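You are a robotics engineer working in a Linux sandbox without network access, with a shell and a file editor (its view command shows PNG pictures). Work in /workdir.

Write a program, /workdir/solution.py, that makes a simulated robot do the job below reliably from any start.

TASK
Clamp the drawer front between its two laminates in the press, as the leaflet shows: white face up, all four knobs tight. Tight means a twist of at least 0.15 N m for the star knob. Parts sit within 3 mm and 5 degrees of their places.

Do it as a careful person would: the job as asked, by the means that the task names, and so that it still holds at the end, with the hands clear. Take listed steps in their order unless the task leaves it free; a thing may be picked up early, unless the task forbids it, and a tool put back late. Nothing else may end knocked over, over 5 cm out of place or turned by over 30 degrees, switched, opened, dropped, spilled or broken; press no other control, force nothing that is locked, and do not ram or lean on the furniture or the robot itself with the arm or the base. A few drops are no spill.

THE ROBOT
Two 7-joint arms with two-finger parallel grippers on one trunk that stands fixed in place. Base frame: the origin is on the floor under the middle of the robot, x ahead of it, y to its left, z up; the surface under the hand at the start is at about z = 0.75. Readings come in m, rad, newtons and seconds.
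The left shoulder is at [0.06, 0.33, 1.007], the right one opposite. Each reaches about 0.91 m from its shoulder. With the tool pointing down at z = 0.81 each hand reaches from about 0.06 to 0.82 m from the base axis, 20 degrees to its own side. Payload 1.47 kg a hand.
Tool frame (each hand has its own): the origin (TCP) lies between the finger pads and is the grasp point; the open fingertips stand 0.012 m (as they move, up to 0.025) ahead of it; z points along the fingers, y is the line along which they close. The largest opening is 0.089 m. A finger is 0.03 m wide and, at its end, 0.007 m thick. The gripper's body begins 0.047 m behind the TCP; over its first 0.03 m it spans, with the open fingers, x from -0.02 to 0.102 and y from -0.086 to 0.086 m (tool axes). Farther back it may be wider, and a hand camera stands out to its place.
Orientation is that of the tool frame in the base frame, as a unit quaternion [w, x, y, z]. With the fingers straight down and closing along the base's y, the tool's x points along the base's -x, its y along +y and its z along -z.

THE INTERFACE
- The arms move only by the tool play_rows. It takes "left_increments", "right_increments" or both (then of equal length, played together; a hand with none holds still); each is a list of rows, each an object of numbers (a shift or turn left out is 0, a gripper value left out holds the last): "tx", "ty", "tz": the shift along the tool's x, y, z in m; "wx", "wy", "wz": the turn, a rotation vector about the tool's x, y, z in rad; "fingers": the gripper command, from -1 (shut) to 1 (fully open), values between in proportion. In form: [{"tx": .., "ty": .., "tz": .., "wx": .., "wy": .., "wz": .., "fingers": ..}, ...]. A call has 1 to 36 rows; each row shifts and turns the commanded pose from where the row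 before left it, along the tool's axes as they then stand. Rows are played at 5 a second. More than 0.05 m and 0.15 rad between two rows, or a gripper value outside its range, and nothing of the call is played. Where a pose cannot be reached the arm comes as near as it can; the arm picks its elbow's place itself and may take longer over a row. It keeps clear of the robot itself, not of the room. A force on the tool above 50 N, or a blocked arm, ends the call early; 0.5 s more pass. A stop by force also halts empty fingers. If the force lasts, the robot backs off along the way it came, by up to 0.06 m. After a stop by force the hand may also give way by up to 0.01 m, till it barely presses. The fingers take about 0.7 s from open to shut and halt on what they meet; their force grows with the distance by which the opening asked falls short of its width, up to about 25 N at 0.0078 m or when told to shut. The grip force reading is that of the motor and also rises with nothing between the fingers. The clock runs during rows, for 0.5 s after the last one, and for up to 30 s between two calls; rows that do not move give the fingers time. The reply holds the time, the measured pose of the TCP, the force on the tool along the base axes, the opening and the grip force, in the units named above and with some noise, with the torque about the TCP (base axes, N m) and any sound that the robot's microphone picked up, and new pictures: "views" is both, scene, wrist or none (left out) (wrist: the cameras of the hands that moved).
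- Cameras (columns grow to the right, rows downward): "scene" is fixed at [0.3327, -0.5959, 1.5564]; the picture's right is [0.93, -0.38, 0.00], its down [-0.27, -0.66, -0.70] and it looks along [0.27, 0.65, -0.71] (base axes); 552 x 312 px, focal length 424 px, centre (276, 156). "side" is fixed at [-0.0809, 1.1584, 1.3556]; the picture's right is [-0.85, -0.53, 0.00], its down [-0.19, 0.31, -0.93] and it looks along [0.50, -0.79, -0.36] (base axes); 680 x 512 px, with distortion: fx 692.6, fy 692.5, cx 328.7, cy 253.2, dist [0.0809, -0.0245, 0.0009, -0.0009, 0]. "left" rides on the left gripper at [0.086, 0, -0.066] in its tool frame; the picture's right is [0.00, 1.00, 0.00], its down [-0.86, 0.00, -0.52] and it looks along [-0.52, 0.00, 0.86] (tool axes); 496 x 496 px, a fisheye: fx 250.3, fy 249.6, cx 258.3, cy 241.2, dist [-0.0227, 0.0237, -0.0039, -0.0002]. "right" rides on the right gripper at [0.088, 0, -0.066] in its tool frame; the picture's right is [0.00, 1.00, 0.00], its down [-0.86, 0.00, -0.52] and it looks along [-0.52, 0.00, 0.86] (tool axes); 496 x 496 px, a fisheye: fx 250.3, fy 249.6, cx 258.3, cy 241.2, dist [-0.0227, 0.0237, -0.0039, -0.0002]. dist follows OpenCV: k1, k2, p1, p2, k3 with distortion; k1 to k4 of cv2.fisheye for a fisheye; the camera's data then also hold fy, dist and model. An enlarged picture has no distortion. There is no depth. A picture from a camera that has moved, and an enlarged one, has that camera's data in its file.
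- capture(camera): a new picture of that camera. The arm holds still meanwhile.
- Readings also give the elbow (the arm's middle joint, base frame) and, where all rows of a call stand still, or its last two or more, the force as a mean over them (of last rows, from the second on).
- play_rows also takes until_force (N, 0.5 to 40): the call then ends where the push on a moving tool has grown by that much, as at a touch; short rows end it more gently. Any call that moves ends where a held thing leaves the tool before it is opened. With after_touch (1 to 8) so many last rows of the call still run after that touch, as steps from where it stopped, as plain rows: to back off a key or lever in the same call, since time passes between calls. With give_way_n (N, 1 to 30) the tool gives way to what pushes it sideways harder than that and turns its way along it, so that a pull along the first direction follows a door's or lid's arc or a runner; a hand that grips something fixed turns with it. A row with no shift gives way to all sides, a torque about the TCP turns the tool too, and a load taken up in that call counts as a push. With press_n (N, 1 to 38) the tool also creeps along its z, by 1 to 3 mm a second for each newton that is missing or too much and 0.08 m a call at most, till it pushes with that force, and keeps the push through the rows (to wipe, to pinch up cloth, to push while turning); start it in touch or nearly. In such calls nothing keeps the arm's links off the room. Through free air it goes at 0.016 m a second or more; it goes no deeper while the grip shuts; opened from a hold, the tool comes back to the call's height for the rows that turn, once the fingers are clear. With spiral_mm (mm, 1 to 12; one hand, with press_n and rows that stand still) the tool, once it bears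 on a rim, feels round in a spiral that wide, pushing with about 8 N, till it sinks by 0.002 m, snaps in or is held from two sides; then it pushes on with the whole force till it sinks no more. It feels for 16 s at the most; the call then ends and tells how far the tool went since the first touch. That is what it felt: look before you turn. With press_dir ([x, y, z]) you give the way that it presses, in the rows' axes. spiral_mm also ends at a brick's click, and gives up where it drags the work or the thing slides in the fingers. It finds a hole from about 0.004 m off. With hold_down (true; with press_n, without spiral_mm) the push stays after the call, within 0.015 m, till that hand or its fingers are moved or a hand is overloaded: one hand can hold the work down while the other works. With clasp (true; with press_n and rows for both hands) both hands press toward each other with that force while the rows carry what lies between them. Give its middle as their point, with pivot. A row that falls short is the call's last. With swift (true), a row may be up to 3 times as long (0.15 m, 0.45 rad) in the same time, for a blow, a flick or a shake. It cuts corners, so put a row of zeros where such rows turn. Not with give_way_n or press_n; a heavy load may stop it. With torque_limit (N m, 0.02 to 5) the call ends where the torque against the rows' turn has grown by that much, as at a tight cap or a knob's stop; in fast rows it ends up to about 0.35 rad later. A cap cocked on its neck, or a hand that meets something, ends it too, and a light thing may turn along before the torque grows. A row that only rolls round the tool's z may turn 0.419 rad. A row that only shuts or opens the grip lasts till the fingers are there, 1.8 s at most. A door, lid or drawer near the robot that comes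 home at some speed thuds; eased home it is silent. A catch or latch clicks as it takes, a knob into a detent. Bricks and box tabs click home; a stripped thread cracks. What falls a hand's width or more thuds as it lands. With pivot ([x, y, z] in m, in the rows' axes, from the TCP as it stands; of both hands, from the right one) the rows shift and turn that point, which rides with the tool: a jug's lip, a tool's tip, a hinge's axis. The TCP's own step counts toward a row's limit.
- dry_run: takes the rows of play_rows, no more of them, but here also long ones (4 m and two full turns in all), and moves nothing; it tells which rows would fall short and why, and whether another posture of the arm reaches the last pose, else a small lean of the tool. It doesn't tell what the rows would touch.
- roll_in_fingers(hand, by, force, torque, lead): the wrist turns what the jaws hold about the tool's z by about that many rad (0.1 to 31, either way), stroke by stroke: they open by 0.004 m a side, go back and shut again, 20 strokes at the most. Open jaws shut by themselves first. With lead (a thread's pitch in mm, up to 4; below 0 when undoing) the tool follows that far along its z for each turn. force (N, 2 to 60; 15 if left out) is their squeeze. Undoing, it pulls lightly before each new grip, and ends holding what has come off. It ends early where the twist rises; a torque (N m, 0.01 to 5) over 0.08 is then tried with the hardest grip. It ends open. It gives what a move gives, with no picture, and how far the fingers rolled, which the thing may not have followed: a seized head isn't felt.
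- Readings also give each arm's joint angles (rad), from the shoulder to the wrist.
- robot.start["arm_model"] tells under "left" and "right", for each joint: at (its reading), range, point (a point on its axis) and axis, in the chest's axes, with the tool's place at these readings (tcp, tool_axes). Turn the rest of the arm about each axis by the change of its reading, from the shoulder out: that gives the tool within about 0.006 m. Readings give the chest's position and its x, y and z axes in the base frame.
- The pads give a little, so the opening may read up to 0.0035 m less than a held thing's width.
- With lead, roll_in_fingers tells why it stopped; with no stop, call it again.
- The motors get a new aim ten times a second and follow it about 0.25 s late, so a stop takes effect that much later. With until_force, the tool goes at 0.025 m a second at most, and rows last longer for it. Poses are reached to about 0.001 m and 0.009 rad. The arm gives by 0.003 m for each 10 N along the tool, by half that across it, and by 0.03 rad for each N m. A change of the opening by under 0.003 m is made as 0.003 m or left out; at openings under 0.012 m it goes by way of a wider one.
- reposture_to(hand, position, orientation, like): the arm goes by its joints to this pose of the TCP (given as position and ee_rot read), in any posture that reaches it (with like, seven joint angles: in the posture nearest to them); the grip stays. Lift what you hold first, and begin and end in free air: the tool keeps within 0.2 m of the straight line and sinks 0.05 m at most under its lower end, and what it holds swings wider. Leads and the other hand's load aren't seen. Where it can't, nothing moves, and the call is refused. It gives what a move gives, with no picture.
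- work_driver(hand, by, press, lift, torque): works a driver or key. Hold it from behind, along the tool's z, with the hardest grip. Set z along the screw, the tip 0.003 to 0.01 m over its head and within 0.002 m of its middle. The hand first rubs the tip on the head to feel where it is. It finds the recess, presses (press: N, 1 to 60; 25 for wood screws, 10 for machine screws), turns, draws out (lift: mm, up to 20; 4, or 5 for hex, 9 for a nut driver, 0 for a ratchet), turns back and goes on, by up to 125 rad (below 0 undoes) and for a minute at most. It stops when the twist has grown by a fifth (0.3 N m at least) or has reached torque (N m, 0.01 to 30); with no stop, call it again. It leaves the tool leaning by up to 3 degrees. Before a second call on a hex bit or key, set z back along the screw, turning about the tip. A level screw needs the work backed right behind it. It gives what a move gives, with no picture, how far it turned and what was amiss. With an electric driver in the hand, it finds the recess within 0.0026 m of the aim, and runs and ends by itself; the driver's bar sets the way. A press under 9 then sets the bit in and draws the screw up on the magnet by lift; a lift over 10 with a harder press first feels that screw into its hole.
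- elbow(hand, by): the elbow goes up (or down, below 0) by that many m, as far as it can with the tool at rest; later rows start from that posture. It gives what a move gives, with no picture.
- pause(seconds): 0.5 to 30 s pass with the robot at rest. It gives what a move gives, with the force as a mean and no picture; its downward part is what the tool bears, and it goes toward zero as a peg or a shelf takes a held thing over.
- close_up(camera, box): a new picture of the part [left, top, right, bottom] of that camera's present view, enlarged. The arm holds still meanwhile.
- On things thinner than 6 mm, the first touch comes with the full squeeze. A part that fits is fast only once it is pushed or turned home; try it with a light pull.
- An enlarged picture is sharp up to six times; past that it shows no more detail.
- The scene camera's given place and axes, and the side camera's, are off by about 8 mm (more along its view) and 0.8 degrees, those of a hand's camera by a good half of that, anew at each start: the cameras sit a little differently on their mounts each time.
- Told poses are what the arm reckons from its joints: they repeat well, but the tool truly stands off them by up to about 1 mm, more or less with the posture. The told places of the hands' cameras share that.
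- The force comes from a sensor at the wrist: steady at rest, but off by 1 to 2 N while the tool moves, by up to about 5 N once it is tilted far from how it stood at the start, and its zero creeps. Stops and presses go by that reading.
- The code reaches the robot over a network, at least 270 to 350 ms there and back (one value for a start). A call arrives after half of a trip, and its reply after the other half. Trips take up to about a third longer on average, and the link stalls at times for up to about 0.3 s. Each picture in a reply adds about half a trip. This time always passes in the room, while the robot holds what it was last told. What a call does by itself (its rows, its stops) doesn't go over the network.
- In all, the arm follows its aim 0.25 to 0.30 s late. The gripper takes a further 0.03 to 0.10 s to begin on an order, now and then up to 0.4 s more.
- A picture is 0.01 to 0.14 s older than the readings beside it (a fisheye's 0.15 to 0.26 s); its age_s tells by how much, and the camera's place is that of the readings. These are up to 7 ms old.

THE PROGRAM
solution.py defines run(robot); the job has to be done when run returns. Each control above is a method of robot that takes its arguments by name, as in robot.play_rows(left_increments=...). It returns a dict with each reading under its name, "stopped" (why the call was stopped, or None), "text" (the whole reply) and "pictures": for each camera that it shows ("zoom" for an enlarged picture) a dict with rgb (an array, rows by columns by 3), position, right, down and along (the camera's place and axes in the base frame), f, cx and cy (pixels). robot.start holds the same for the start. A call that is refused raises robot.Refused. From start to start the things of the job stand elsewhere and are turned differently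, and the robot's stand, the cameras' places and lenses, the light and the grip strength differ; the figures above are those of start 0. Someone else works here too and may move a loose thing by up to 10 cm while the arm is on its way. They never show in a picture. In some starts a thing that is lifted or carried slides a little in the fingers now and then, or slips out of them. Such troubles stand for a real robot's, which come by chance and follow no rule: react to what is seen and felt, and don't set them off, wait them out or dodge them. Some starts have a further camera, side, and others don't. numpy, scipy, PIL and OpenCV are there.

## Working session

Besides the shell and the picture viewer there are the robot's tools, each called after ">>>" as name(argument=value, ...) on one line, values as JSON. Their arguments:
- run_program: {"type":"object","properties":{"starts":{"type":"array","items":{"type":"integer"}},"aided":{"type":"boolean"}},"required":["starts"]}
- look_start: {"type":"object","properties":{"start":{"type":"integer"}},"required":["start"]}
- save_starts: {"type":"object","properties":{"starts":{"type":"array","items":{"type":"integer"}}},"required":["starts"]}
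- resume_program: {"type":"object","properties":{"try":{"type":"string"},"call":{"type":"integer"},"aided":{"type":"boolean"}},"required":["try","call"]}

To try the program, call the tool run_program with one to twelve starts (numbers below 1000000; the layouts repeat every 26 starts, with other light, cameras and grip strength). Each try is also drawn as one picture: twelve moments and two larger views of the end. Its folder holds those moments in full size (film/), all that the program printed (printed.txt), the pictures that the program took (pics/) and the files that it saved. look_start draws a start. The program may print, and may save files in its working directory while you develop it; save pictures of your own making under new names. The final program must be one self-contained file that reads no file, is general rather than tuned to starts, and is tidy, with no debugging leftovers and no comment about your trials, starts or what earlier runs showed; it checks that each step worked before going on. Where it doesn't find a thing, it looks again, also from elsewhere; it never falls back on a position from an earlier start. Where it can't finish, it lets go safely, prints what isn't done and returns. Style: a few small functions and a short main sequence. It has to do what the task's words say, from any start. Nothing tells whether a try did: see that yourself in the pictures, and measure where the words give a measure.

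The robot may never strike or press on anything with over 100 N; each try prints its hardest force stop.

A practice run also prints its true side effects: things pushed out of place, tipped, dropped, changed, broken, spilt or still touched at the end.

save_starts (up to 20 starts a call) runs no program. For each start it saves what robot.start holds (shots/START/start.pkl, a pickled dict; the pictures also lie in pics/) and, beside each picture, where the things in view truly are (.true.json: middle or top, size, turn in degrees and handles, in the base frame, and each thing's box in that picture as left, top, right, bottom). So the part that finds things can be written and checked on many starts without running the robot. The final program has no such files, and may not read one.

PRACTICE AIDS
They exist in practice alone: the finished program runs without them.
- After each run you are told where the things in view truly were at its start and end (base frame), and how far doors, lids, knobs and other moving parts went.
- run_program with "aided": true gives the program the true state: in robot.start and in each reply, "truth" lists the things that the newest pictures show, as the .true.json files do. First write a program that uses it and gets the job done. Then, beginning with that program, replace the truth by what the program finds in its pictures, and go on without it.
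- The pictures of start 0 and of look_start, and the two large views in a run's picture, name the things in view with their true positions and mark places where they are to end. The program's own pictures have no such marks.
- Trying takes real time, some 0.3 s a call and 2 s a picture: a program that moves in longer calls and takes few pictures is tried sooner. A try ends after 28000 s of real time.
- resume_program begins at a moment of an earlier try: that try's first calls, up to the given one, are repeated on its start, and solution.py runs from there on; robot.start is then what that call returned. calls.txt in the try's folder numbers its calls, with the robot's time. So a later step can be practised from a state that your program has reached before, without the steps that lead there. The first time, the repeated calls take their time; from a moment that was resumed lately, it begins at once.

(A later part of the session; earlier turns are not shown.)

>>> run_program(starts=[0,1,2,3,4,5,6,9,10,11,13,14], aided=true)

```text
start 0: the program ran to its end; ended at 1445 s after 485 calls; force stops 0; side effects: none; picture: runs/032_start0/film.png
truly, at the start (base frame, m): brown backing laminate middle [0.605, 0.275, 0.779], turned 0.0 degrees; plywood drawer front middle [0.605, 0.361, 0.785], turned 0.0 degrees; white face laminate middle [0.605, 0.447, 0.779], turned 0.0 degrees; red pressing block middle [0.605, -0.045, 0.787], turned 0.0 degrees; clamping bar middle [0.63, -0.114, 0.777], turned -177.0 degrees; clamping bar middle [0.741, -0.228, 0.777], turned -92.0 degrees; steel spacer middle [0.484, -0.178, 0.773], turned -32.0 degrees; steel spacer middle [0.605, -0.169, 0.773], turned -76.0 degrees; steel spacer middle [0.57,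 -0.231, 0.773], turned -142.0 degrees; steel spacer middle [0.701, -0.17, 0.773], turned 70.0 degrees; star knob middle [0.725, 0.22, 0.779], turned -90.0 degrees; star knob middle [0.725, 0.15, 0.779], turned -90.0 degrees; star knob middle [0.725, 0.08, 0.779], turned -90.0 degrees; star knob middle [0.725, 0.01, 0.779], turned -90.0 degrees; laminate chip middle [0.39, -0.165, 0.751], turned -30.0 degrees; laminate press middle [0.595, 0.115, 0.823], turned -90.0 degrees
truly, at the end (base frame, m): brown backing laminate middle [0.561, 0.202, 0.801], turned -93.0 degrees; plywood drawer front middle [0.561, 0.202, 0.809], turned -93.0 degrees; white face laminate middle [0.561, 0.201, 0.817], turned -93.0 degrees; red pressing block middle [0.561, 0.201, 0.827], turned -94.0 degrees; clamping bar middle [0.62, 0.178, 0.818], turned 175.0 degrees; clamping bar middle [0.409, -0.012, 0.761], turned 80.0 degrees; steel spacer middle [0.434, -0.084, 0.773], turned -36.0 degrees; steel spacer middle [0.555, -0.082, 0.773], turned -80.0 degrees; steel spacer middle [0.516, -0.142, 0.773], turned -146.0 degrees; steel spacer middle [0.651, -0.089, 0.773], turned 66.0 degrees; star knob middle [0.697, 0.299, 0.779], turned -93.0 degrees; star knob middle [0.693, 0.229, 0.779], turned -93.0 degrees; star knob middle [0.689, 0.159, 0.779], turned -93.0 degrees; star knob middle [0.685, 0.089, 0.779], turned -93.0 degrees; used sanding disc middle [0.535, 0.606, 0.851], turned -90.0 degrees; grinder pad middle [0.535, 0.606, 0.844], turned to 0.0 degrees (shut 0.0, open 360.0)
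truly, parts that move: grinder pad turns from 0 (shut) to 360 (open) degrees: 0 at the start, 0 to 0 on the way, 0 at the end
Trying again: the left arm was stopped: injected drop.
Trying again: the right arm was stopped: injected drop.
Trying again: the bar isn't in the hand as it was taken.
Trying again: the bar isn't where it was seen.
Trying again: the bar isn't seen in its seat.
UNFINISHED development time cap 4
real 4645

start 1: the program ran to its end; ended at 959 s after 388 calls; force stops 0; side effects: none; picture: runs/032_start1/film.png
truly, at the start (base frame, m): brown backing laminate middle [0.605, 0.225, 0.779], turned 0.0 degrees; plywood drawer front middle [0.605, 0.311, 0.785], turned 0.0 degrees; white face laminate middle [0.605, 0.397, 0.779], turned 0.0 degrees; red pressing block middle [0.605, -0.095, 0.787], turned 0.0 degrees; clamping bar middle [0.692, -0.165, 0.777], turned -173.0 degrees; clamping bar middle [0.605, -0.221, 0.777], turned 0.0 degrees; steel spacer middle [0.479, -0.222, 0.773], turned 2.0 degrees; steel spacer middle [0.64, -0.266, 0.773], turned 123.0 degrees; steel spacer middle [0.8, -0.197, 0.773], turned -157.0 degrees; steel spacer middle [0.679, -0.336, 0.755], turned -22.0 degrees; star knob middle [0.725, 0.17, 0.779], turned -90.0 degrees; star knob middle [0.725, 0.1, 0.779], turned -90.0 degrees; star knob middle [0.725, 0.03, 0.779], turned -90.0 degrees; star knob middle [0.725, -0.04, 0.779], turned -90.0 degrees; laminate chip middle [0.39, -0.215, 0.751], turned -30.0 degrees; laminate press middle [0.595, 0.065, 0.823], turned -90.0 degrees
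truly, at the end (base frame, m): brown backing laminate middle [0.595, 0.065, 0.801], turned -90.0 degrees; plywood drawer front middle [0.594, 0.065, 0.809], turned -90.0 degrees; white face laminate middle [0.594, 0.065, 0.817], turned -90.0 degrees; red pressing block middle [0.594, 0.065, 0.827], turned 90.0 degrees; clamping bar middle [0.593, 0.11, 0.845], turned 179.0 degrees; clamping bar middle [0.594, 0.02, 0.845], turned 180.0 degrees; steel spacer middle [0.642, 0.11, 0.859], turned 31.0 degrees; steel spacer middle [0.546, 0.02, 0.859], turned 142.0 degrees; steel spacer middle [0.546, 0.109, 0.859], turned -119.0 degrees; steel spacer middle [0.538, 0.003, 0.795], turned -96.0 degrees; star knob middle [0.725, 0.17, 0.779], turned -90.0 degrees; star knob middle [0.725, 0.1, 0.779], turned -90.0 degrees; star knob middle [0.725, 0.03, 0.779], turned -90.0 degrees; star knob middle [0.725, -0.04, 0.779], turned -90.0 degrees; used sanding disc middle [0.535, 0.555, 0.851], turned -90.0 degrees; grinder pad middle [0.535, 0.555, 0.844], turned to 0.0 degrees (shut 0.0, open 360.0)
truly, parts that move: grinder pad turns from 0 (shut) to 360 (open) degrees: 0 at the start, 0 to 0 on the way, 0 at the end
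Trying again: the left arm was stopped: injected drop.
Trying again: the right arm was stopped: injected drop.
Trying again: the right arm was stopped: injected drop.
Trying again: the right arm was stopped: injected drop.
UNFINISHED no spacer can be taken 9
real 1815

start 2: the program ran to its end; ended at 1763 s after 660 calls; force stops 1, the hardest at 70 N; side effects: none; picture: runs/032_start2/film.png
truly, at the start (base frame, m): brown backing laminate middle [0.605, 0.275, 0.779], turned 0.0 degrees; plywood drawer front middle [0.605, 0.361, 0.785], turned 0.0 degrees; white face laminate middle [0.605, 0.447, 0.779], turned 0.0 degrees; red pressing block middle [0.605, -0.045, 0.787], turned 0.0 degrees; clamping bar middle [0.605, -0.117, 0.777], turned 0.0 degrees; clamping bar middle [0.605, -0.171, 0.777], turned 0.0 degrees; steel spacer middle [0.528, -0.271, 0.755], turned 31.0 degrees; steel spacer middle [0.792, -0.196, 0.773], turned -163.0 degrees; steel spacer middle [0.62, -0.217, 0.773], turned 2.0 degrees; steel spacer middle [0.712, -0.169, 0.773], turned 151.0 degrees; star knob middle [0.725, 0.22, 0.779], turned -90.0 degrees; star knob middle [0.725, 0.15, 0.779], turned -90.0 degrees; star knob middle [0.709, 0.086, 0.779], turned 147.0 degrees; star knob middle [0.725, 0.01, 0.779], turned -90.0 degrees; laminate chip middle [0.39, -0.165, 0.751], turned -30.0 degrees; laminate press middle [0.595, 0.115, 0.823], turned -90.0 degrees
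truly, at the end (base frame, m): 
truly, parts that move: grinder pad turns from 0 (shut) to 360 (open) degrees: 0 at the start, 0 to 0 on the way, 0 at the end
Trying again: the left arm was stopped: injected drop.
Trying again: the right arm was stopped: injected drop.
Trying again: the bar isn't where it was seen.
Trying again: the right arm was stopped: injected drop.
Trying again: the right arm was stopped: injected drop.
Trying again: the spacer isn't where it was seen.
Trying again: the spacer isn't seen in its seat.
Trying again: the left arm was stopped: injected drop.
Trying again: the left arm was stopped: injected drop.
Trying again: the fingers met something on their way to the knob.
Trying again: the fingers met something on their way to the knob.
Trying again: the left arm was stopped: stopped in row 9 (left hand): the force on the tool passed its limit at 70 N (the readings are from after the stop); the commanded pose is now the measured one.
UNFINISHED development time cap 12
real 4826

start 3: the program ran to its end; ended at 899 s after 428 calls; force stops 0; side effects: none; picture: runs/032_start3/film.png
truly, at the start (base frame, m): brown backing laminate middle [0.605, 0.275, 0.779], turned 0.0 degrees; plywood drawer front middle [0.605, 0.361, 0.785], turned 0.0 degrees; white face laminate middle [0.605, 0.447, 0.779], turned 0.0 degrees; red pressing block middle [0.605, -0.045, 0.787], turned 0.0 degrees; clamping bar middle [0.605, -0.117, 0.777], turned 0.0 degrees; clamping bar middle [0.703, -0.181, 0.777], turned 173.0 degrees; steel spacer middle [0.486, -0.201, 0.773], turned 88.0 degrees; steel spacer middle [0.755, -0.23, 0.773], turned -3.0 degrees; steel spacer middle [0.595, -0.16, 0.773], turned 141.0 degrees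; steel spacer middle [0.674, -0.251, 0.773], turned -37.0 degrees; star knob middle [0.725, 0.22, 0.779], turned -90.0 degrees; star knob middle [0.725, 0.15, 0.779], turned -90.0 degrees; star knob middle [0.725, 0.08, 0.779], turned -90.0 degrees; star knob middle [0.725, 0.01, 0.779], turned -90.0 degrees; laminate press middle [0.595, 0.115, 0.823], turned -90.0 degrees; laminate chip middle [0.39, -0.165, 0.751], turned -30.0 degrees
truly, at the end (base frame, m): brown backing laminate middle [0.595, 0.115, 0.801], turned -90.0 degrees; plywood drawer front middle [0.595, 0.115, 0.809], turned -90.0 degrees; white face laminate middle [0.595, 0.115, 0.817], turned -90.0 degrees; red pressing block middle [0.595, 0.115, 0.827], turned -90.0 degrees; clamping bar middle [0.596, 0.159, 0.845], turned 0.0 degrees; clamping bar middle [0.596, 0.071, 0.845], turned 180.0 degrees; steel spacer middle [0.642, 0.161, 0.859], turned 97.0 degrees; steel spacer middle [0.644, 0.07, 0.859], turned 82.0 degrees; steel spacer middle [0.547, 0.071, 0.859], turned 156.0 degrees; steel spacer middle [0.547, 0.16, 0.859], turned 22.0 degrees; star knob middle [0.643, 0.07, 0.881], turned -45.0 degrees; star knob middle [0.643, 0.16, 0.881], turned 120.0 degrees; star knob middle [0.547, 0.07, 0.881], turned -120.0 degrees; star knob middle [0.547, 0.16, 0.881], turned -111.0 degrees; used sanding disc middle [0.535, 0.605, 0.851], turned -90.0 degrees; grinder pad middle [0.535, 0.605, 0.844], turned to 0.0 degrees (shut 0.0, open 360.0)
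truly, parts that move: grinder pad turns from 0 (shut) to 360 (open) degrees: 0 at the start, 0 to 0 on the way, 0 at the end
Trying again: the left arm was stopped: injected drop.
Trying again: the left arm was stopped: injected drop.
Trying again: the right arm was stopped: injected drop.
Trying again: the right arm was stopped: injected drop.
Trying again: the knob isn't seen in its seat.
Trying again: the left arm was stopped: injected drop.
Trying again: the knob needs another grasp.
real 936

start 4: the program ran to its end; ended at 1648 s after 528 calls; force stops 0; side effects: none; picture: runs/032_start4/film.png
truly, at the start (base frame, m): brown backing laminate middle [0.605, 0.225, 0.779], turned 0.0 degrees; plywood drawer front middle [0.605, 0.311, 0.785], turned 0.0 degrees; white face laminate middle [0.605, 0.397, 0.779], turned 0.0 degrees; red pressing block middle [0.605, -0.095, 0.787], turned 0.0 degrees; clamping bar middle [0.605, -0.167, 0.777], turned 0.0 degrees; clamping bar middle [0.754, -0.232, 0.777], turned -6.0 degrees; steel spacer middle [0.535, -0.23, 0.773], turned 127.0 degrees; steel spacer middle [0.603, -0.266, 0.773], turned -67.0 degrees; steel spacer middle [0.628, -0.339, 0.755], turned 82.0 degrees; steel spacer middle [0.577, -0.21, 0.773], turned -168.0 degrees; star knob middle [0.725, 0.17, 0.779], turned -90.0 degrees; star knob middle [0.725, 0.1, 0.779], turned -90.0 degrees; star knob middle [0.725, 0.03, 0.779], turned -90.0 degrees; star knob middle [0.725, -0.04, 0.779], turned -90.0 degrees; laminate chip middle [0.39, -0.215, 0.751], turned -30.0 degrees; laminate press middle [0.595, 0.065, 0.823], turned -90.0 degrees
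truly, at the end (base frame, m): brown backing laminate middle [0.595, 0.064, 0.801], turned -90.0 degrees; plywood drawer front middle [0.595, 0.065, 0.809], turned -90.0 degrees; white face laminate middle [0.595, 0.064, 0.817], turned -90.0 degrees; red pressing block middle [0.596, 0.065, 0.827], turned 90.0 degrees; clamping bar middle [0.596, 0.02, 0.845], turned 0.0 degrees; clamping bar middle [0.595, 0.11, 0.845], turned -1.0 degrees; steel spacer middle [0.535, -0.23, 0.773], turned 127.0 degrees; steel spacer middle [0.603, -0.266, 0.773], turned -67.0 degrees; steel spacer middle [0.22, -0.017, 0.755], turned -10.0 degrees; steel spacer middle [0.577, -0.21, 0.773], turned -168.0 degrees; star knob middle [0.725, 0.17, 0.779], turned -90.0 degrees; star knob middle [0.725, 0.1, 0.779], turned -90.0 degrees; star knob middle [0.725, 0.03, 0.779], turned -90.0 degrees; star knob middle [0.725, -0.04, 0.779], turned -90.0 degrees; used sanding disc middle [0.535, 0.555, 0.851], turned -90.0 degrees; grinder pad middle [0.535, 0.555, 0.844], turned to 0.0 degrees (shut 0.0, open 360.0)
truly, parts that move: grinder pad turns from 0 (shut) to 360 (open) degrees: 0 at the start, 0 to 0 on the way, 0 at the end
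Trying again: the left arm was stopped: stopped in row 15 (left hand): the held thing left the tool; the commanded pose is now the measured one.
Trying again: the left arm was stopped: injected drop.
Trying again: the right arm was stopped: injected drop.
Trying again: the right arm was stopped: injected drop.
UNFINISHED development time cap 6
real 4776

start 5: the program ran to its end; ended at 1585 s after 618 calls; force stops 0; side effects: none; picture: runs/032_start5/film.png
truly, at the start (base frame, m): brown backing laminate middle [0.605, 0.275, 0.779], turned 0.0 degrees; plywood drawer front middle [0.605, 0.361, 0.785], turned 0.0 degrees; white face laminate middle [0.605, 0.447, 0.779], turned 0.0 degrees; red pressing block middle [0.605, -0.045, 0.787], turned 0.0 degrees; clamping bar middle [0.605, -0.117, 0.777], turned 0.0 degrees; clamping bar middle [0.77, -0.203, 0.777], turned -44.0 degrees; steel spacer middle [0.456, -0.187, 0.755], turned -177.0 degrees; steel spacer middle [0.58, -0.181, 0.773], turned -64.0 degrees; steel spacer middle [0.611, -0.227, 0.773], turned -36.0 degrees; steel spacer middle [0.683, -0.198, 0.773], turned -54.0 degrees; star knob middle [0.725, 0.22, 0.779], turned -90.0 degrees; star knob middle [0.725, 0.15, 0.779], turned -90.0 degrees; star knob middle [0.705, 0.078, 0.779], turned 79.0 degrees; star knob middle [0.725, 0.01, 0.779], turned -90.0 degrees; laminate chip middle [0.39, -0.165, 0.751], turned -30.0 degrees; laminate press middle [0.595, 0.115, 0.823], turned -90.0 degrees
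truly, at the end (base frame, m): brown backing laminate middle [0.413, 0.104, 0.801], turned -108.0 degrees; plywood drawer front middle [0.414, 0.103, 0.809], turned -108.0 degrees; white face laminate middle [0.414, 0.103, 0.817], turned -108.0 degrees; red pressing block middle [0.414, 0.103, 0.827], turned -108.0 degrees; clamping bar middle [0.399, 0.061, 0.845], turned -18.0 degrees; clamping bar middle [0.427, 0.147, 0.845], turned -18.0 degrees; steel spacer middle [0.355, 0.075, 0.859], turned -151.0 degrees; steel spacer middle [0.446, 0.046, 0.859], turned -57.0 degrees; steel spacer middle [0.382, 0.161, 0.859], turned -155.0 degrees; steel spacer middle [0.473, 0.132, 0.859], turned -40.0 degrees; star knob middle [0.473, 0.131, 0.881], turned -48.0 degrees; star knob middle [0.354, 0.075, 0.881], turned -78.0 degrees; star knob middle [0.269, -0.136, 0.787], turned 36.0 degrees; star knob middle [0.382, 0.161, 0.881], turned -93.0 degrees; used sanding disc middle [0.535, 0.605, 0.851], turned -90.0 degrees; grinder pad middle [0.535, 0.605, 0.844], turned to 0.0 degrees (shut 0.0, open 360.0)
truly, parts that move: grinder pad turns from 0 (shut) to 360 (open) degrees: 0 at the start, 0 to 0 on the way, 0 at the end
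Trying again: the left arm was stopped: injected drop.
Trying again: the right arm was stopped: injected drop.
Trying again: the right arm was stopped: injected drop.
Trying again: the right arm was stopped: injected drop.
Trying again: the right arm was stopped: stopped in row 5 (right hand): the held thing left the tool; the commanded pose is now the measured one.
Trying again: the left arm was stopped: injected drop.
Trying again: the left arm was stopped: injected drop.
Trying again: the fingers met something on their way to the knob.
UNFINISHED development time cap 13
real 4816

start 6: the program ran to its end; ended at 605 s after 255 calls; force stops 0; side effects: none; picture: runs/032_start6/film.png
truly, at the start (base frame, m): brown backing laminate middle [0.605, 0.275, 0.779], turned 0.0 degrees; plywood drawer front middle [0.605, 0.361, 0.785], turned 0.0 degrees; white face laminate middle [0.605, 0.447, 0.779], turned 0.0 degrees; red pressing block middle [0.605, -0.045, 0.787], turned 0.0 degrees; clamping bar middle [0.605, -0.117, 0.777], turned 0.0 degrees; clamping bar middle [0.605, -0.171, 0.777], turned 0.0 degrees; steel spacer middle [0.54, -0.27, 0.755], turned -36.0 degrees; steel spacer middle [0.739, -0.273, 0.76], turned -9.0 degrees; steel spacer middle [0.68, -0.23, 0.773], turned 111.0 degrees; steel spacer middle [0.788, -0.225, 0.773], turned -13.0 degrees; star knob middle [0.725, 0.22, 0.779], turned -90.0 degrees; star knob middle [0.725, 0.15, 0.779], turned -90.0 degrees; star knob middle [0.725, 0.08, 0.779], turned -90.0 degrees; star knob middle [0.714, 0.023, 0.779], turned 2.0 degrees; laminate chip middle [0.39, -0.165, 0.751], turned -30.0 degrees; laminate press middle [0.595, 0.115, 0.823], turned -90.0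 degrees
truly, at the end (base frame, m): brown backing laminate middle [0.595, 0.114, 0.801], turned -90.0 degrees; plywood drawer front middle [0.595, 0.115, 0.809], turned -90.0 degrees; white face laminate middle [0.595, 0.115, 0.817], turned -90.0 degrees; red pressing block middle [0.595, 0.115, 0.827], turned -90.0 degrees; clamping bar middle [0.595, 0.07, 0.845], turned 0.0 degrees; clamping bar middle [0.594, 0.161, 0.845], turned 0.0 degrees; steel spacer middle [0.54, -0.27, 0.755], turned -36.0 degrees; steel spacer middle [0.739, -0.273, 0.76], turned -9.0 degrees; steel spacer middle [0.68, -0.23, 0.773], turned 111.0 degrees; steel spacer middle [0.556, 0.082, 0.799], turned 67.0 degrees; star knob middle [0.725, 0.22, 0.779], turned -90.0 degrees; star knob middle [0.725, 0.15, 0.779], turned -90.0 degrees; star knob middle [0.725, 0.08, 0.779], turned -90.0 degrees; star knob middle [0.714, 0.023, 0.779], turned 2.0 degrees; used sanding disc middle [0.535, 0.605, 0.851], turned -90.0 degrees; grinder pad middle [0.535, 0.605, 0.844], turned to 0.0 degrees (shut 0.0, open 360.0)
truly, parts that move: grinder pad turns from 0 (shut) to 360 (open) degrees: 0 at the start, 0 to 0 on the way, 0 at the end
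Trying again: the left arm was stopped: injected drop.
Trying again: the bar isn't where it was seen.
Trying again: the right arm was stopped: injected drop.
UNFINISHED no spacer can be taken 6
real 560

start 9: the program ran to its end; ended at 1760 s after 690 calls; force stops 0; side effects: none; picture: runs/032_start9/film.png
truly, at the start (base frame, m): brown backing laminate middle [0.605, 0.275, 0.779], turned 0.0 degrees; plywood drawer front middle [0.605, 0.361, 0.785], turned 0.0 degrees; white face laminate middle [0.605, 0.447, 0.779], turned 0.0 degrees; red pressing block middle [0.605, -0.045, 0.787], turned 0.0 degrees; clamping bar middle [0.605, -0.117, 0.777], turned 0.0 degrees; clamping bar middle [0.605, -0.171, 0.777], turned 0.0 degrees; steel spacer middle [0.51, -0.187, 0.773], turned -141.0 degrees; steel spacer middle [0.638, -0.208, 0.773], turned 173.0 degrees; steel spacer middle [0.705, -0.22, 0.773], turned -150.0 degrees; steel spacer middle [0.72, -0.178, 0.773], turned -87.0 degrees; star knob middle [0.725, 0.22, 0.779], turned -90.0 degrees; star knob middle [0.725, 0.15, 0.779], turned -90.0 degrees; star knob middle [0.725, 0.08, 0.779], turned -90.0 degrees; star knob middle [0.725, 0.01, 0.779], turned -90.0 degrees; laminate press middle [0.595, 0.115, 0.823], turned -90.0 degrees; laminate chip middle [0.39, -0.165, 0.751], turned -30.0 degrees
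truly, at the end (base frame, m): brown backing laminate middle [0.595, 0.114, 0.801], turned -90.0 degrees; plywood drawer front middle [0.596, 0.114, 0.809], turned -90.0 degrees; white face laminate middle [0.596, 0.114, 0.817], turned -90.0 degrees; red pressing block middle [0.595, 0.115, 0.827], turned -90.0 degrees; clamping bar middle [0.595, 0.16, 0.845], turned 1.0 degrees; clamping bar middle [0.596, 0.069, 0.845], turned -179.0 degrees; steel spacer middle [0.643, 0.16, 0.859], turned -111.0 degrees; steel spacer middle [0.548, 0.069, 0.859], turned -156.0 degrees; steel spacer middle [0.642, 0.07, 0.859], turned -53.0 degrees; steel spacer middle [0.548, 0.16, 0.859], turned -127.0 degrees; star knob middle [0.725, 0.22, 0.779], turned -90.0 degrees; star knob middle [0.725, 0.15, 0.779], turned -90.0 degrees; star knob middle [0.725, 0.08, 0.779], turned -90.0 degrees; star knob middle [0.455, 0.547, 0.769], turned -106.0 degrees; used sanding disc middle [0.535, 0.605, 0.851], turned -90.0 degrees; grinder pad middle [0.535, 0.605, 0.844], turned to 0.0 degrees (shut 0.0, open 360.0)
truly, parts that move: grinder pad turns from 0 (shut) to 360 (open) degrees: 0 at the start, 0 to 0 on the way, 0 at the end
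Trying again: the left arm was stopped: injected drop.
Trying again: the left arm was stopped: stopped in row 12 (left hand): the held thing left the tool; the commanded pose is now the measured one.
Trying again: the left arm was stopped: stopped in row 4 (left hand): the held thing left the tool; the commanded pose is now the measured one.
Trying again: the bar isn't in the hand as it was taken.
Trying again: the right arm was stopped: injected drop.
Trying again: the right arm was stopped: injected drop.
Trying again: the right arm was stopped: injected drop.
Trying again: the left arm was stopped: injected drop.
UNFINISHED development time cap 10
real 4859

start 10: the program ran to its end; ended at 1483 s after 525 calls; force stops 1, the hardest at 82 N; side effects: none; picture: runs/032_start10/film.png
truly, at the start (base frame, m): brown backing laminate middle [0.605, 0.375, 0.779], turned 0.0 degrees; plywood drawer front middle [0.605, 0.461, 0.785], turned 0.0 degrees; white face laminate middle [0.605, 0.547, 0.779], turned 0.0 degrees; red pressing block middle [0.605, 0.055, 0.787], turned 0.0 degrees; clamping bar middle [0.605, -0.017, 0.777], turned 0.0 degrees; clamping bar middle [0.605, -0.071, 0.777], turned 0.0 degrees; steel spacer middle [0.464, -0.116, 0.755], turned 63.0 degrees; steel spacer middle [0.626, -0.152, 0.773], turned 167.0 degrees; steel spacer middle [0.733, -0.057, 0.773], turned 128.0 degrees; steel spacer middle [0.568, -0.154, 0.773], turned -65.0 degrees; star knob middle [0.725, 0.32, 0.779], turned -90.0 degrees; star knob middle [0.725, 0.25, 0.779], turned -90.0 degrees; star knob middle [0.725, 0.18, 0.779], turned -90.0 degrees; star knob middle [0.725, 0.11, 0.779], turned -90.0 degrees; laminate press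 middle [0.595, 0.215, 0.823], turned -90.0 degrees; laminate chip middle [0.39, -0.065, 0.751], turned -30.0 degrees
truly, at the end (base frame, m): brown backing laminate middle [0.594, 0.215, 0.801], turned -90.0 degrees; plywood drawer front middle [0.595, 0.215, 0.809], turned -90.0 degrees; white face laminate middle [0.594, 0.215, 0.817], turned -90.0 degrees; red pressing block middle [0.594, 0.214, 0.827], turned -90.0 degrees; clamping bar middle [0.594, 0.169, 0.845], turned 0.0 degrees; clamping bar middle [0.593, 0.259, 0.845], turned 0.0 degrees; steel spacer middle [0.642, 0.259, 0.859], turned 67.0 degrees; steel spacer middle [0.546, 0.259, 0.859], turned -158.0 degrees; steel spacer middle [0.642, 0.17, 0.859], turned 52.0 degrees; steel spacer middle [0.547, 0.17, 0.859], turned -37.0 degrees; star knob middle [0.642, 0.26, 0.881], turned -150.0 degrees; star knob middle [0.546, 0.17, 0.881], turned 120.0 degrees; star knob middle [0.546, 0.26, 0.881], turned -18.0 degrees; star knob middle [0.417, 0.086, 0.769], turned -37.0 degrees; used sanding disc middle [0.535, 0.705, 0.851], turned -90.0 degrees; grinder pad middle [0.535, 0.705, 0.844], turned to 0.0 degrees (shut 0.0, open 360.0)
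truly, parts that move: grinder pad turns from 0 (shut) to 360 (open) degrees: 0 at the start, 0 to 0 on the way, 0 at the end
Trying again: the left arm was stopped: injected drop.
Trying again: the bar left the fingers.
Trying again: the right arm was stopped: injected drop.
Trying again: the left arm was stopped: injected drop.
Trying again: the left arm was stopped: injected drop.
Trying again: the left arm was stopped: stopped in row 7 (left hand): the force on the tool passed its limit at 82 N (the readings are from after the stop); the commanded pose is now the measured one.
UNFINISHED development time cap 13
real 4791

start 11: the program ran to its end; ended at 1329 s after 554 calls; force stops 0; side effects: none; picture: runs/032_start11/film.png
truly, at the start (base frame, m): brown backing laminate middle [0.605, 0.375, 0.779], turned 0.0 degrees; plywood drawer front middle [0.605, 0.461, 0.785], turned 0.0 degrees; white face laminate middle [0.605, 0.547, 0.779], turned 0.0 degrees; red pressing block middle [0.605, 0.055, 0.787], turned 0.0 degrees; clamping bar middle [0.605, -0.017, 0.777], turned 0.0 degrees; clamping bar middle [0.734, -0.128, 0.777], turned -88.0 degrees; steel spacer middle [0.556, -0.178, 0.755], turned 29.0 degrees; steel spacer middle [0.742, -0.032, 0.773], turned -139.0 degrees; steel spacer middle [0.664, -0.127, 0.773], turned -42.0 degrees; steel spacer middle [0.778, -0.087, 0.773], turned -174.0 degrees; star knob middle [0.725, 0.32, 0.779], turned -90.0 degrees; star knob middle [0.725, 0.25, 0.779], turned -90.0 degrees; star knob middle [0.71, 0.184, 0.779], turned 36.0 degrees; star knob middle [0.725, 0.11, 0.779], turned -90.0 degrees; laminate press middle [0.595, 0.215, 0.823], turned -90.0 degrees;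 laminate chip middle [0.39, -0.065, 0.751], turned -30.0 degrees
truly, at the end (base frame, m): brown backing laminate middle [0.595, 0.215, 0.801], turned -90.0 degrees; plywood drawer front middle [0.595, 0.215, 0.809], turned -90.0 degrees; white face laminate middle [0.594, 0.216, 0.817], turned -90.0 degrees; red pressing block middle [0.594, 0.216, 0.827], turned -90.0 degrees; clamping bar middle [0.594, 0.261, 0.845], turned 0.0 degrees; clamping bar middle [0.594, 0.171, 0.845], turned 180.0 degrees; steel spacer middle [0.546, 0.171, 0.859], turned 158.0 degrees; steel spacer middle [0.642, 0.261, 0.859], turned -67.0 degrees; steel spacer middle [0.642, 0.171, 0.859], turned -112.0 degrees; steel spacer middle [0.546, 0.26, 0.859], turned -142.0 degrees; star knob middle [0.643, 0.171, 0.881], turned -165.0 degrees; star knob middle [0.643, 0.261, 0.881], turned 135.0 degrees; star knob middle [0.547, 0.17, 0.881], turned 2.0 degrees; star knob middle [0.547, 0.26, 0.881], turned -75.0 degrees; used sanding disc middle [0.535, 0.705, 0.851], turned -90.0 degrees; grinder pad middle [0.535, 0.705, 0.844], turned to 0.0 degrees (shut 0.0, open 360.0)
truly, parts that move: grinder pad turns from 0 (shut) to 360 (open) degrees: 0 at the start, 0 to 0 on the way, 0 at the end
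Trying again: the left arm was stopped: stopped in row 12 (left hand): the held thing left the tool; the commanded pose is now the measured one.
Trying again: the left arm was stopped: injected drop.
Trying again: the left arm was stopped: injected drop.
Trying again: the right arm was stopped: injected drop.
Trying again: the left arm was stopped: injected drop.
Trying again: the spacer isn't in the hand as it was taken.
Trying again: the right arm was stopped: stopped in row 7 (right hand): the held thing left the tool; the commanded pose is now the measured one.
Trying again: the left arm was stopped: stopped in row 9 (left hand): the held thing left the tool; the commanded pose is now the measured one.
Trying again: the left arm was stopped: injected drop.
Trying again: the left arm was stopped: injected drop.
real 2361

start 13: the program ran to its end; ended at 1524 s after 573 calls; force stops 2, the hardest at 82 N; side effects: lp knob3 is still touched; picture: runs/032_start13/film.png
truly, at the start (base frame, m): brown backing laminate middle [0.605, 0.275, 0.779], turned 0.0 degrees; plywood drawer front middle [0.605, 0.361, 0.785], turned 0.0 degrees; white face laminate middle [0.605, 0.447, 0.779], turned 0.0 degrees; red pressing block middle [0.605, -0.045, 0.787], turned 0.0 degrees; clamping bar middle [0.605, -0.117, 0.777], turned 0.0 degrees; clamping bar middle [0.605, -0.171, 0.777], turned 0.0 degrees; steel spacer middle [0.434, -0.267, 0.755], turned 7.0 degrees; steel spacer middle [0.736, -0.245, 0.773], turned 30.0 degrees; steel spacer middle [0.749, -0.178, 0.773], turned -64.0 degrees; steel spacer middle [0.676, -0.286, 0.755], turned -20.0 degrees; star knob middle [0.725, 0.22, 0.779], turned -90.0 degrees; star knob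 middle [0.725, 0.15, 0.779], turned -90.0 degrees; star knob middle [0.725, 0.08, 0.779], turned -90.0 degrees; star knob middle [0.725, 0.01, 0.779], turned -90.0 degrees; laminate press middle [0.595, 0.115, 0.823], turned -90.0 degrees; laminate chip middle [0.39, -0.165, 0.751], turned -30.0 degrees
truly, at the end (base frame, m): brown backing laminate middle [0.391, 0.09, 0.806], turned -99.0 degrees; plywood drawer front middle [0.391, 0.089, 0.814], turned -98.0 degrees; white face laminate middle [0.391, 0.089, 0.822], turned -98.0 degrees; red pressing block middle [0.39, 0.088, 0.832], turned -98.0 degrees; clamping bar middle [0.384, 0.042, 0.848], turned -8.0 degrees; clamping bar middle [0.397, 0.131, 0.852], turned -8.0 degrees; steel spacer middle [0.337, 0.048, 0.862], turned 30.0 degrees; steel spacer middle [0.432, 0.034, 0.861], turned 69.0 degrees; steel spacer middle [0.445, 0.123, 0.866], turned -132.0 degrees; steel spacer middle [0.35, 0.137, 0.866], turned -71.0 degrees; star knob middle [0.445, 0.123, 0.888], turned -156.0 degrees; star knob middle [0.424, 0.235, 0.787], turned 160.0 degrees; star knob middle [0.336, 0.048, 0.885], turned -125.0 degrees; star knob middle [0.124, 0.22, 0.751], turned -98.0 degrees; used sanding disc middle [0.535, 0.605, 0.851], turned -90.0 degrees; grinder pad middle [0.535, 0.605, 0.844], turned to 0.0 degrees (shut 0.0, open 360.0)
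truly, parts that move: grinder pad turns from 0 (shut) to 360 (open) degrees: 0 at the start, 0 to 0 on the way, 0 at the end
Trying again: the left arm was stopped: injected drop.
Trying again: the bar left the fingers.
Trying again: the right arm was stopped: injected drop.
Trying again: the right arm was stopped: injected drop.
Trying again: the knob needs another grasp.
Trying again: the left arm was stopped: injected drop.
Trying again: the left arm was stopped: stopped in row 9 (left hand): the force on the tool passed its limit at 59 N (the readings are from after the stop); the commanded pose is now the measured one.
Trying again: the left arm was stopped: stopped in row 2 (left hand): the force on the tool passed its limit at 82 N (the readings are from after the stop); the commanded pose is now the measured one.
Trying again: the knob isn't where it was seen.
Trying again: the fingers met something on their way to the knob.
Trying again: the fingers met something on their way to the knob.
Trying again: the knob isn't where it was seen.
UNFINISHED development time cap 13
real 4633

start 14: the program ran to its end; ended at 1419 s after 553 calls; force stops 0; side effects: none; picture: runs/032_start14/film.png
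truly, at the start (base frame, m): brown backing laminate middle [0.605, 0.175, 0.779], turned 0.0 degrees; plywood drawer front middle [0.605, 0.261, 0.785], turned 0.0 degrees; white face laminate middle [0.605, 0.347, 0.779], turned 0.0 degrees; red pressing block middle [0.605, -0.145, 0.787], turned 0.0 degrees; clamping bar middle [0.605, -0.217, 0.777], turned 0.0 degrees; clamping bar middle [0.641, -0.315, 0.777], turned 97.0 degrees; steel spacer middle [0.507, -0.389, 0.755], turned 173.0 degrees; steel spacer middle [0.795, -0.274, 0.773], turned -3.0 degrees; steel spacer middle [0.727, -0.267, 0.773], turned -81.0 degrees; steel spacer middle [0.744, -0.308, 0.773], turned 109.0 degrees; star knob middle [0.725, 0.12, 0.779], turned -90.0 degrees; star knob middle [0.725, 0.05, 0.779], turned -90.0 degrees; star knob middle [0.725, -0.02, 0.779], turned -90.0 degrees; star knob middle [0.725, -0.09, 0.779], turned -90.0 degrees; laminate press middle [0.595, 0.015, 0.823], turned -90.0 degrees; laminate chip middle [0.39, -0.265, 0.751], turned -30.0 degrees
truly, at the end (base frame, m): brown backing laminate middle [0.595, 0.014, 0.801], turned -90.0 degrees; plywood drawer front middle [0.596, 0.014, 0.809], turned -90.0 degrees; white face laminate middle [0.596, 0.014, 0.817], turned -90.0 degrees; red pressing block middle [0.596, 0.014, 0.827], turned 90.0 degrees; clamping bar middle [0.596, 0.059, 0.845], turned 0.0 degrees; clamping bar middle [0.596, -0.031, 0.845], turned 0.0 degrees; steel spacer middle [0.644, 0.059, 0.859], turned -83.0 degrees; steel spacer middle [0.547, 0.06, 0.859], turned 40.0 degrees; steel spacer middle [0.643, -0.03, 0.859], turned -37.0 degrees; steel spacer middle [0.547, -0.031, 0.859], turned -176.0 degrees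; star knob middle [0.547, -0.031, 0.881], turned -90.0 degrees; star knob middle [0.547, 0.059, 0.881], turned -120.0 degrees; star knob middle [0.643, -0.031, 0.881], turned -135.0 degrees; star knob middle [0.643, 0.059, 0.881], turned -90.0 degrees; used sanding disc middle [0.535, 0.505, 0.851], turned -90.0 degrees; grinder pad middle [0.535, 0.505, 0.844], turned to 0.0 degrees (shut 0.0, open 360.0)
truly, parts that move: grinder pad turns from 0 (shut) to 360 (open) degrees: 0 at the start, 0 to 0 on the way, 0 at the end
Trying again: the red block isn't where it was seen.
Trying again: the bar left the fingers.
Trying again: the bar isn't where it was seen.
Trying again: the right arm was stopped: injected drop.
Trying again: the spacer left the fingers.
Trying again: the right arm was stopped: injected drop.
Trying again: the right arm was stopped: stopped in row 5 (right hand): the held thing left the tool; the commanded pose is now the measured one.
Trying again: the left arm was stopped: injected drop.
Trying again: the knob isn't fitted yet.
real 3660
```

```bash
cd /workdir && for f in runs/032_start*/log.txt; do echo "== $f"; grep -E "INJECT|NO PLAN|SLIDE|held thing left" $f | grep -v PRINT | cut -c1-200; done
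```

```text
== runs/032_start0/log.txt
INJECT white laminate row 2 [0.007 0.249 0.052] -> [[0.008, 0.331, 0.011, -1.0, 0]]
INJECT bar row 11 [ 0.032 -0.039  0.165] -> [[0.034, -0.23, 0.009, -178.0, 0], [0.103, -0.19, 0.019, -154.0, 17]]
== runs/032_start1/log.txt
INJECT white laminate row 19 [-0.001 -0.     0.082] -> [[0.001, 0.001, 0.049, -90.0, 0]]
INJECT bar row 13 [-0.006  0.046  0.156] -> [[0.097, -0.229, 0.009, -173.0, 0], [-0.075, 0.018, 0.046, 20.0, 80]]
INJECT spacer row 26 [-0.05   0.046  0.145] -> [[-0.116, -0.286, 0.005, 2.0, 0], [0.045, -0.33, 0.005, 123.0, 0], [-0.047, 0.046, 0.091, -118.0, 0], [0.084, -0.4, -0.013, -22.0, 180]]
INJECT spacer row 18 [-0.048 -0.045  0.166] -> [[-0.116, -0.286, 0.005, 2.0, 0], [0.045, -0.33, 0.005, 123.0, 0], [-0.047, 0.046, 0.091, -118.0, 0], [-0.057, -0.061, 0.027, -96.0, 0]]
NO PLAN spacer ['(0.5376 0.0037 0.7907 y0.6 p0.0 r0.0)']
SLIDE False t935 (0.5376 0.0037 0.7907 y0.6 p0.0 r0.0)  [0.5376 0.0037 0.7957]
== runs/032_start10/log.txt
INJECT white laminate row 19 [0.    0.001 0.081] -> [[0.001, 0.001, 0.049, -90.0, 0]]
INJECT bar row 27 [-0.001  0.045  0.119] -> [[0.011, -0.231, 0.009, 0.0, 0], [0.001, 0.045, 0.077, 0.0, 0]]
INJECT spacer row 17 [-0.048  0.046  0.166] -> [[-0.13, -0.33, -0.013, 63.0, 0], [0.032, -0.366, 0.005, 167.0, 0], [-0.09, 0.156, 0.005, 81.0, 180], [-0.026, -0.368, 0.005, -65.0, 0]]
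INJECT spacer row 32 [-0.049  0.044  0.117] -> [[-0.13, -0.33, -0.013, 63.0, 0], [-0.046, 0.047, 0.091, -158.0, 1], [-0.09, 0.156, 0.005, 81.0, 180], [-0.026, -0.368, 0.005, -65.0, 0]]
INJECT knob row 10 [-0.045  0.045  0.172] -> [[0.131, 0.106, 0.011, -90.0, 0], [0.131, 0.036, 0.011, -90.0, 0], [0.131, -0.034, 0.011, -90.0, 0], [-0.211, -0.042, -0.007, 110.0, 180]]
INJECT knob row 21 [-0.047  0.045  0.149] -> [[0.131, 0.106, 0.011, -90.0, 0], [0.131, 0.036, 0.011, -90.0, 0], [-0.048, 0.046, 0.113, 24.0, 0], [-0.211, -0.042, -0.007, 110.0, 180]]
== runs/032_start11/log.txt
   !! t239 left (0.5982 0.2521 0.9215 y-69.2 p0.1 r-179.7) 0.0468 {} stopped in row 12 (left hand): the held thing left the tool; the commanded pose is now the measured one
INJECT white laminate row 20 [ 0.001 -0.001  0.082] -> [[-0.001, 0.0, 0.049, -90.0, 0]]
INJECT bar row 17 [-0.001  0.046  0.143] -> [[-0.001, 0.045, 0.077, -1.0, 0], [0.138, -0.343, 0.009, -88.0, 0]]
INJECT spacer row 1 [ 0.114 -0.199  0.06 ] -> [[-0.04, -0.393, -0.013, 29.0, 0], [0.146, -0.248, 0.005, -129.0, 0], [0.068, -0.342, 0.005, -42.0, 0], [0.182, -0.302, 0.005, -174.0, 0]]
INJECT spacer row 13 [-0.049  0.045  0.168] -> [[-0.04, -0.393, -0.013, 29.0, 0], [-0.019, 0.002, 0.073, -133.0, 0], [0.068, -0.342, 0.005, -42.0, 0], [0.182, -0.302, 0.005, -174.0, 0]]
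   !! t804 right (0.6284 -0.0095 0.8286 y23.9 p-21.9 r180.0) 0.0127 {} stopped in row 7 (right hand): the held thing left the tool; the commanded pose is now the measured one
   !! t929 left (0.6463 0.1074 0.9226 y-14.1 p-11.8 r180.0) 0.0133 {} stopped in row 9 (left hand): the held thing left the tool; the commanded pose is now the measured one
INJECT knob row 12 [-0.045  0.044  0.173] -> [[0.129, 0.105, 0.011, -90.0, 0], [0.129, 0.035, 0.011, -90.0, 0], [0.114, -0.031, 0.011, 37.0, 0], [-0.048, 0.045, 0.113, -75.0, 0]]
INJECT knob row 2 [ 0.094 -0.031  0.158] -> [[0.129, 0.105, 0.011, -90.0, 0], [0.129, 0.035, 0.011, -90.0, 0], [0.102, -0.023, 0.014, 41.0, 43], [-0.048, 0.045, 0.113, -75.0, 0]]
== runs/032_start13/log.txt
INJECT white laminate row 27 [-0.   -0.    0.08] -> [[0.0, -0.0, 0.049, -90.0, 0]]
INJECT bar row 21 [0.001 0.045 0.136] -> [[0.01, -0.232, 0.009, 0.0, 0], [0.0, 0.045, 0.077, 0.0, 0]]
INJECT spacer row 7 [ 0.054 -0.123  0.125] -> [[-0.161, -0.382, -0.013, 7.0, 0], [0.141, -0.36, 0.005, 30.0, 0], [0.09, -0.162, 0.01, -88.0, 90], [0.081, -0.401, -0.013, -20.0, 180]]
INJECT spacer row 19 [-0.054  0.04   0.164] -> [[-0.161, -0.382, -0.013, 7.0, 0], [-0.09, -0.056, 0.005, 89.0, 180], [0.09, -0.162, 0.01, -88.0, 90], [0.081, -0.401, -0.013, -20.0, 180]]
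INJECT knob row 21 [-0.048  0.044  0.134] -> [[0.13, 0.105, 0.011, -90.0, 0], [0.13, 0.035, 0.011, -90.0, 0], [0.13, -0.035, 0.011, -90.0, 0], [-0.048, 0.045, 0.113, -76.0, 0]]
INJECT knob row 17 [0.058 0.044 0.163] -> [[0.13, 0.105, 0.011, -90.0, 0], [0.156, -0.0, 0.011, -13.0, 180], [-0.048, -0.045, 0.113, -120.0, 0], [-0.048, 0.045, 0.113, -76.0, 0]]
== runs/032_start14/log.txt
INJECT bar row 32 [-0.005  0.045  0.12 ] -> [[-0.0, 0.045, 0.08, 0.0, 6], [0.046, -0.33, 0.009, 97.0, 0]]
INJECT spacer row 23 [-0.044  0.048  0.144] -> [[-0.088, -0.404, -0.013, 173.0, 180], [-0.047, 0.045, 0.091, 41.0, 0], [0.132, -0.282, 0.005, -81.0, 0], [0.149, -0.323, 0.005, 109.0, 0]]
INJECT spacer row 22 [-0.048 -0.045  0.13 ] -> [[-0.088, -0.404, -0.013, 173.0, 180], [-0.047, 0.045, 0.091, 41.0, 0], [0.132, -0.282, 0.005, -81.0, 0], [-0.047, -0.046, 0.091, -175.0, 0]]
INJECT knob row 18 [-0.044  0.049  0.15 ] -> [[0.13, 0.105, 0.011, -90.0, 0], [0.13, 0.035, 0.011, -90.0, 0], [-0.048, 0.045, 0.113, -58.0, 0], [0.13, -0.105, 0.011, -90.0, 0]]
   !! t729 right (0.5150 0.0142 0.9249 y41.1 p-11.3 r179.7) 0.0283 {} stopped in row 5 (right hand): the held thing left the tool; the commanded pose is now the measured one
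INJECT knob row 9 [-0.046  0.043  0.172] -> [[0.13, 0.105, 0.011, -90.0, 0], [-0.018, 0.044, 0.097, -102.0, 0], [-0.09, -0.033, 0.011, 114.0, 180], [0.13, -0.105, 0.011, -90.0, 0]]
NO PLAN knob ['(0.5056 -0.0184 0.7910 y-126.0 p-0.6 r-179.8)']
SLIDE True t1108 (0.5056 -0.0184 0.7910 y-126.0 p-0.6 r-179.8) (0.4961 -0.0129 0.8155 y150.0 p0.0 r180.0) [ 0.4853 -0.0038  0.7799]
== runs/032_start2/log.txt
INJECT white laminate row 17 [-0.001 -0.     0.146] -> [[0.0, -0.0, 0.049, -90.0, 0]]
INJECT bar row 1 [ 0.009 -0.231  0.073] -> [[0.009, -0.231, 0.009, 0.0, 0], [0.011, -0.285, 0.009, 1.0, 0]]
INJECT spacer row 2 [ 0.146 -0.24   0.061] -> [[-0.068, -0.385, -0.013, 31.0, 0], [0.193, -0.309, 0.005, -161.0, 0], [0.024, -0.331, 0.005, 2.0, 0], [0.116, -0.283, 0.005, 151.0, 0]]
INJECT spacer row 13 [-0.02  -0.006  0.157] -> [[-0.068, -0.385, -0.013, 31.0, 0], [0.12, -0.067, 0.005, -170.0, 0], [0.024, -0.331, 0.005, 2.0, 0], [0.116, -0.283, 0.005, 151.0, 0]]
NO PLAN spacer ['(0.7163 0.0459 0.7680 y-0.6 p0.0 r0.0)']
SLIDE True t817 (0.7163 0.0459 0.7680 y-0.6 p0.0 r0.0) (0.7155 0.0447 0.8067 y60.0 p-34.4 r180.0) [0.7413 0.0457 0.773 ]
INJECT knob row 7 [ 0.057 -0.005  0.145] -> [[0.129, 0.106, 0.011, -90.0, 0], [0.129, 0.036, 0.011, -90.0, 0], [0.142, -0.004, 0.011, 26.0, 180], [0.129, -0.104, 0.011, -90.0, 0]]
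INJECT knob row 18 [-0.045  0.044  0.148] -> [[0.129, 0.106, 0.011, -90.0, 0], [0.129, 0.036, 0.011, -90.0, 0], [0.142, -0.004, 0.011, 26.0, 180], [0.034, 0.127, 0.015, 138.0, 165]]
== runs/032_start3/log.txt
INJECT white laminate row 3 [0.006 0.22  0.051] -> [[0.011, 0.297, 0.011, -8.0, 0]]
INJECT bar row 18 [0.004 0.046 0.145] -> [[0.001, 0.045, 0.077, 1.0, 0], [0.108, -0.296, 0.009, 173.0, 0]]
INJECT spacer row 12 [-0.003 -0.03   0.15 ] -> [[-0.109, -0.316, 0.005, 88.0, 0], [0.03, -0.123, 0.005, -16.0, 180], [0.0, -0.275, 0.005, 141.0, 0], [0.079, -0.366, 0.005, -37.0, 0]]
INJECT spacer row 3 [ 0.038 -0.258  0.056] -> [[-0.109, -0.316, 0.005, 88.0, 0], [0.03, -0.123, 0.005, -16.0, 180], [0.0, -0.275, 0.005, 141.0, 0], [0.07, -0.331, 0.005, -19.0, 0]]
INJECT knob row 15 [-0.045 -0.046  0.151] -> [[0.13, 0.105, 0.011, -90.0, 0], [0.13, 0.035, 0.011, -90.0, 0], [-0.048, -0.045, 0.113, -120.0, 0], [-0.048, 0.045, 0.113, -111.0, 0]]
INJECT knob row 37 [0.054 0.044 0.135] -> [[0.13, 0.105, 0.011, -90.0, 0], [0.048, 0.045, 0.113, 120.0, 0], [-0.048, -0.045, 0.113, -120.0, 0], [-0.048, 0.045, 0.113, -111.0, 0]]
== runs/032_start4/log.txt
   !! t224 left (0.5959 0.0636 0.9158 y-89.9 p0.1 r179.9) 0.0471 {} stopped in row 15 (left hand): the held thing left the tool; the commanded pose is now the measured one
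INJECT white laminate row 14 [-0.002  0.001  0.149] -> [[-0.001, 0.007, 0.055, -89.0, 4]]
INJECT bar row 19 [0.003 0.045 0.146] -> [[0.01, -0.231, 0.009, 0.0, 0], [-0.0, 0.045, 0.077, -1.0, 0]]
INJECT spacer row 17 [-0.048  0.045  0.158] -> [[-0.06, -0.294, 0.005, 127.0, 0], [0.008, -0.33, 0.005, -67.0, 0], [-0.375, -0.081, -0.013, -10.0, 0], [-0.018, -0.274, 0.005, -168.0, 0]]
== runs/032_start5/log.txt
INJECT white laminate row 3 [0.007 0.221 0.052] -> [[0.009, 0.292, 0.011, -10.0, 0]]
INJECT bar row 19 [0.001 0.045 0.162] -> [[0.01, -0.232, 0.009, 0.0, 0], [0.004, 0.045, 0.119, 2.0, 0]]
INJECT spacer row 3 [-0.01  -0.221  0.055] -> [[-0.139, -0.302, -0.013, -177.0, 0], [-0.015, -0.296, 0.005, -64.0, 0], [0.012, -0.309, 0.005, -37.0, 0], [0.088, -0.313, 0.005, -54.0, 0]]
INJECT spacer row 22 [-0.053  0.042  0.141] -> [[-0.139, -0.302, -0.013, -177.0, 0], [-0.015, -0.296, 0.005, -64.0, 0], [-0.047, 0.045, 0.091, -138.0, 0], [0.088, -0.313, 0.005, -54.0, 0]]
   !! t737 right (0.5979 -0.1167 0.8269 y19.0 p-11.2 r180.0) 0.0133 {} stopped in row 5 (right hand): the held thing left the tool; the commanded pose is now the measured one
INJECT knob row 6 [ 0.058 -0.013  0.146] -> [[0.13, 0.105, 0.011, -90.0, 0], [0.13, 0.035, 0.011, -90.0, 0], [0.109, -0.009, 0.019, -178.0, 90], [0.13, -0.105, 0.011, -90.0, 0]]
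INJECT knob row 13 [-0.044  0.045  0.174] -> [[0.13, 0.105, 0.011, -90.0, 0], [0.13, 0.035, 0.011, -90.0, 0], [0.109, -0.009, 0.019, -178.0, 90], [-0.048, 0.045, 0.113, -75.0, 0]]
NO PLAN knob ['(0.7036 0.1173 0.7881 y-173.7 p79.0 r-84.8)']
SLIDE True t1040 (0.7036 0.1173 0.7881 y-173.7 p79.0 r-84.8) (0.7136 0.1103 0.8348 y30.0 p-17.2 r180.0) [0.7284 0.1068 0.7835]
NO PLAN knob ['(0.7131 0.1158 0.7870 y-171.3 p75.2 r-86.3)']
SLIDE True t1153 (0.7131 0.1158 0.7870 y-171.3 p75.2 r-86.3) (0.7134 0.1151 0.8300 y-60.0 p0.0 r180.0) [0.69   0.1028 0.7935]
NO PLAN knob ['(0.7218 0.1163 0.7873 y-1.7 p71.4 r82.7)']
SLIDE True t1259 (0.7218 0.1163 0.7873 y-1.7 p71.4 r82.7) (0.7228 0.1091 0.8335 y30.0 p-17.2 r180.0) [0.7365 0.0851 0.7925]
== runs/032_start6/log.txt
INJECT white laminate row 17 [ 0.002 -0.     0.146] -> [[0.0, 0.0, 0.049, -90.0, 0]]
INJECT bar row 40 [0.002 0.046 0.096] -> [[0.01, -0.232, 0.009, 0.0, 0], [0.0, 0.045, 0.077, -1.0, 0]]
INJECT spacer row 18 [-0.045  0.048  0.167] -> [[-0.055, -0.385, -0.013, -36.0, 0], [0.144, -0.388, -0.008, -9.0, 90], [0.085, -0.345, 0.005, 111.0, 0], [-0.039, -0.033, 0.031, 67.0, 159]]
NO PLAN spacer ['(0.5555 0.0813 0.7948 y-2.2 p11.0 r-17.3)', '(0.6803 -0.2300 0.7680 y0.1 p0.0 r0.0)', '(0.5391 -0.2693 0.7500 y0.0 p0.0 r0.0)', '(0.7388 -0.2781 0.7605 y164.2 p89.6 r83.4)']
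SLIDE False t598 (0.5555 0.0813 0.7948 y-2.2 p11.0 r-17.3)  [0.5498 0.1625 0.9347]
== runs/032_start9/log.txt
INJECT white laminate row 9 [0.003 0.083 0.153] -> [[0.012, 0.147, 0.015, -33.0, 15]]
   !! t347 left (0.5977 0.1723 0.9202 y-70.5 p0.2 r-179.7) 0.0467 {} stopped in row 12 (left hand): the held thing left the tool; the commanded pose is now the measured one
   !! t481 left (0.6033 -0.0205 0.9092 y-13.4 p0.2 r179.9) 0.0473 {} stopped in row 4 (left hand): the held thing left the tool; the commanded pose is now the measured one
INJECT bar row 20 [-0.059  0.067  0.165] -> [[0.01, -0.231, 0.009, 0.0, 0], [0.055, 0.078, 0.05, 45.0, 49]]
INJECT spacer row 24 [-0.052  0.042  0.141] -> [[-0.085, -0.301, 0.005, -141.0, 0], [0.043, -0.322, 0.005, 173.0, 0], [0.11, -0.334, 0.005, -150.0, 0], [-0.047, 0.046, 0.091, -128.0, 0]]
INJECT spacer row 13 [-0.048 -0.046  0.164] -> [[-0.085, -0.301, 0.005, -141.0, 0], [0.043, -0.322, 0.005, 173.0, 0], [-0.041, -0.126, 0.01, -175.0, 90], [-0.047, 0.046, 0.091, -128.0, 0]]
INJECT knob row 9 [-0.046  0.044  0.172] -> [[0.13, 0.106, 0.011, -90.0, 0], [0.13, 0.036, 0.011, -90.0, 0], [0.13, -0.034, 0.011, -90.0, 0], [-0.23, 0.124, 0.001, 74.0, 90]]
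```

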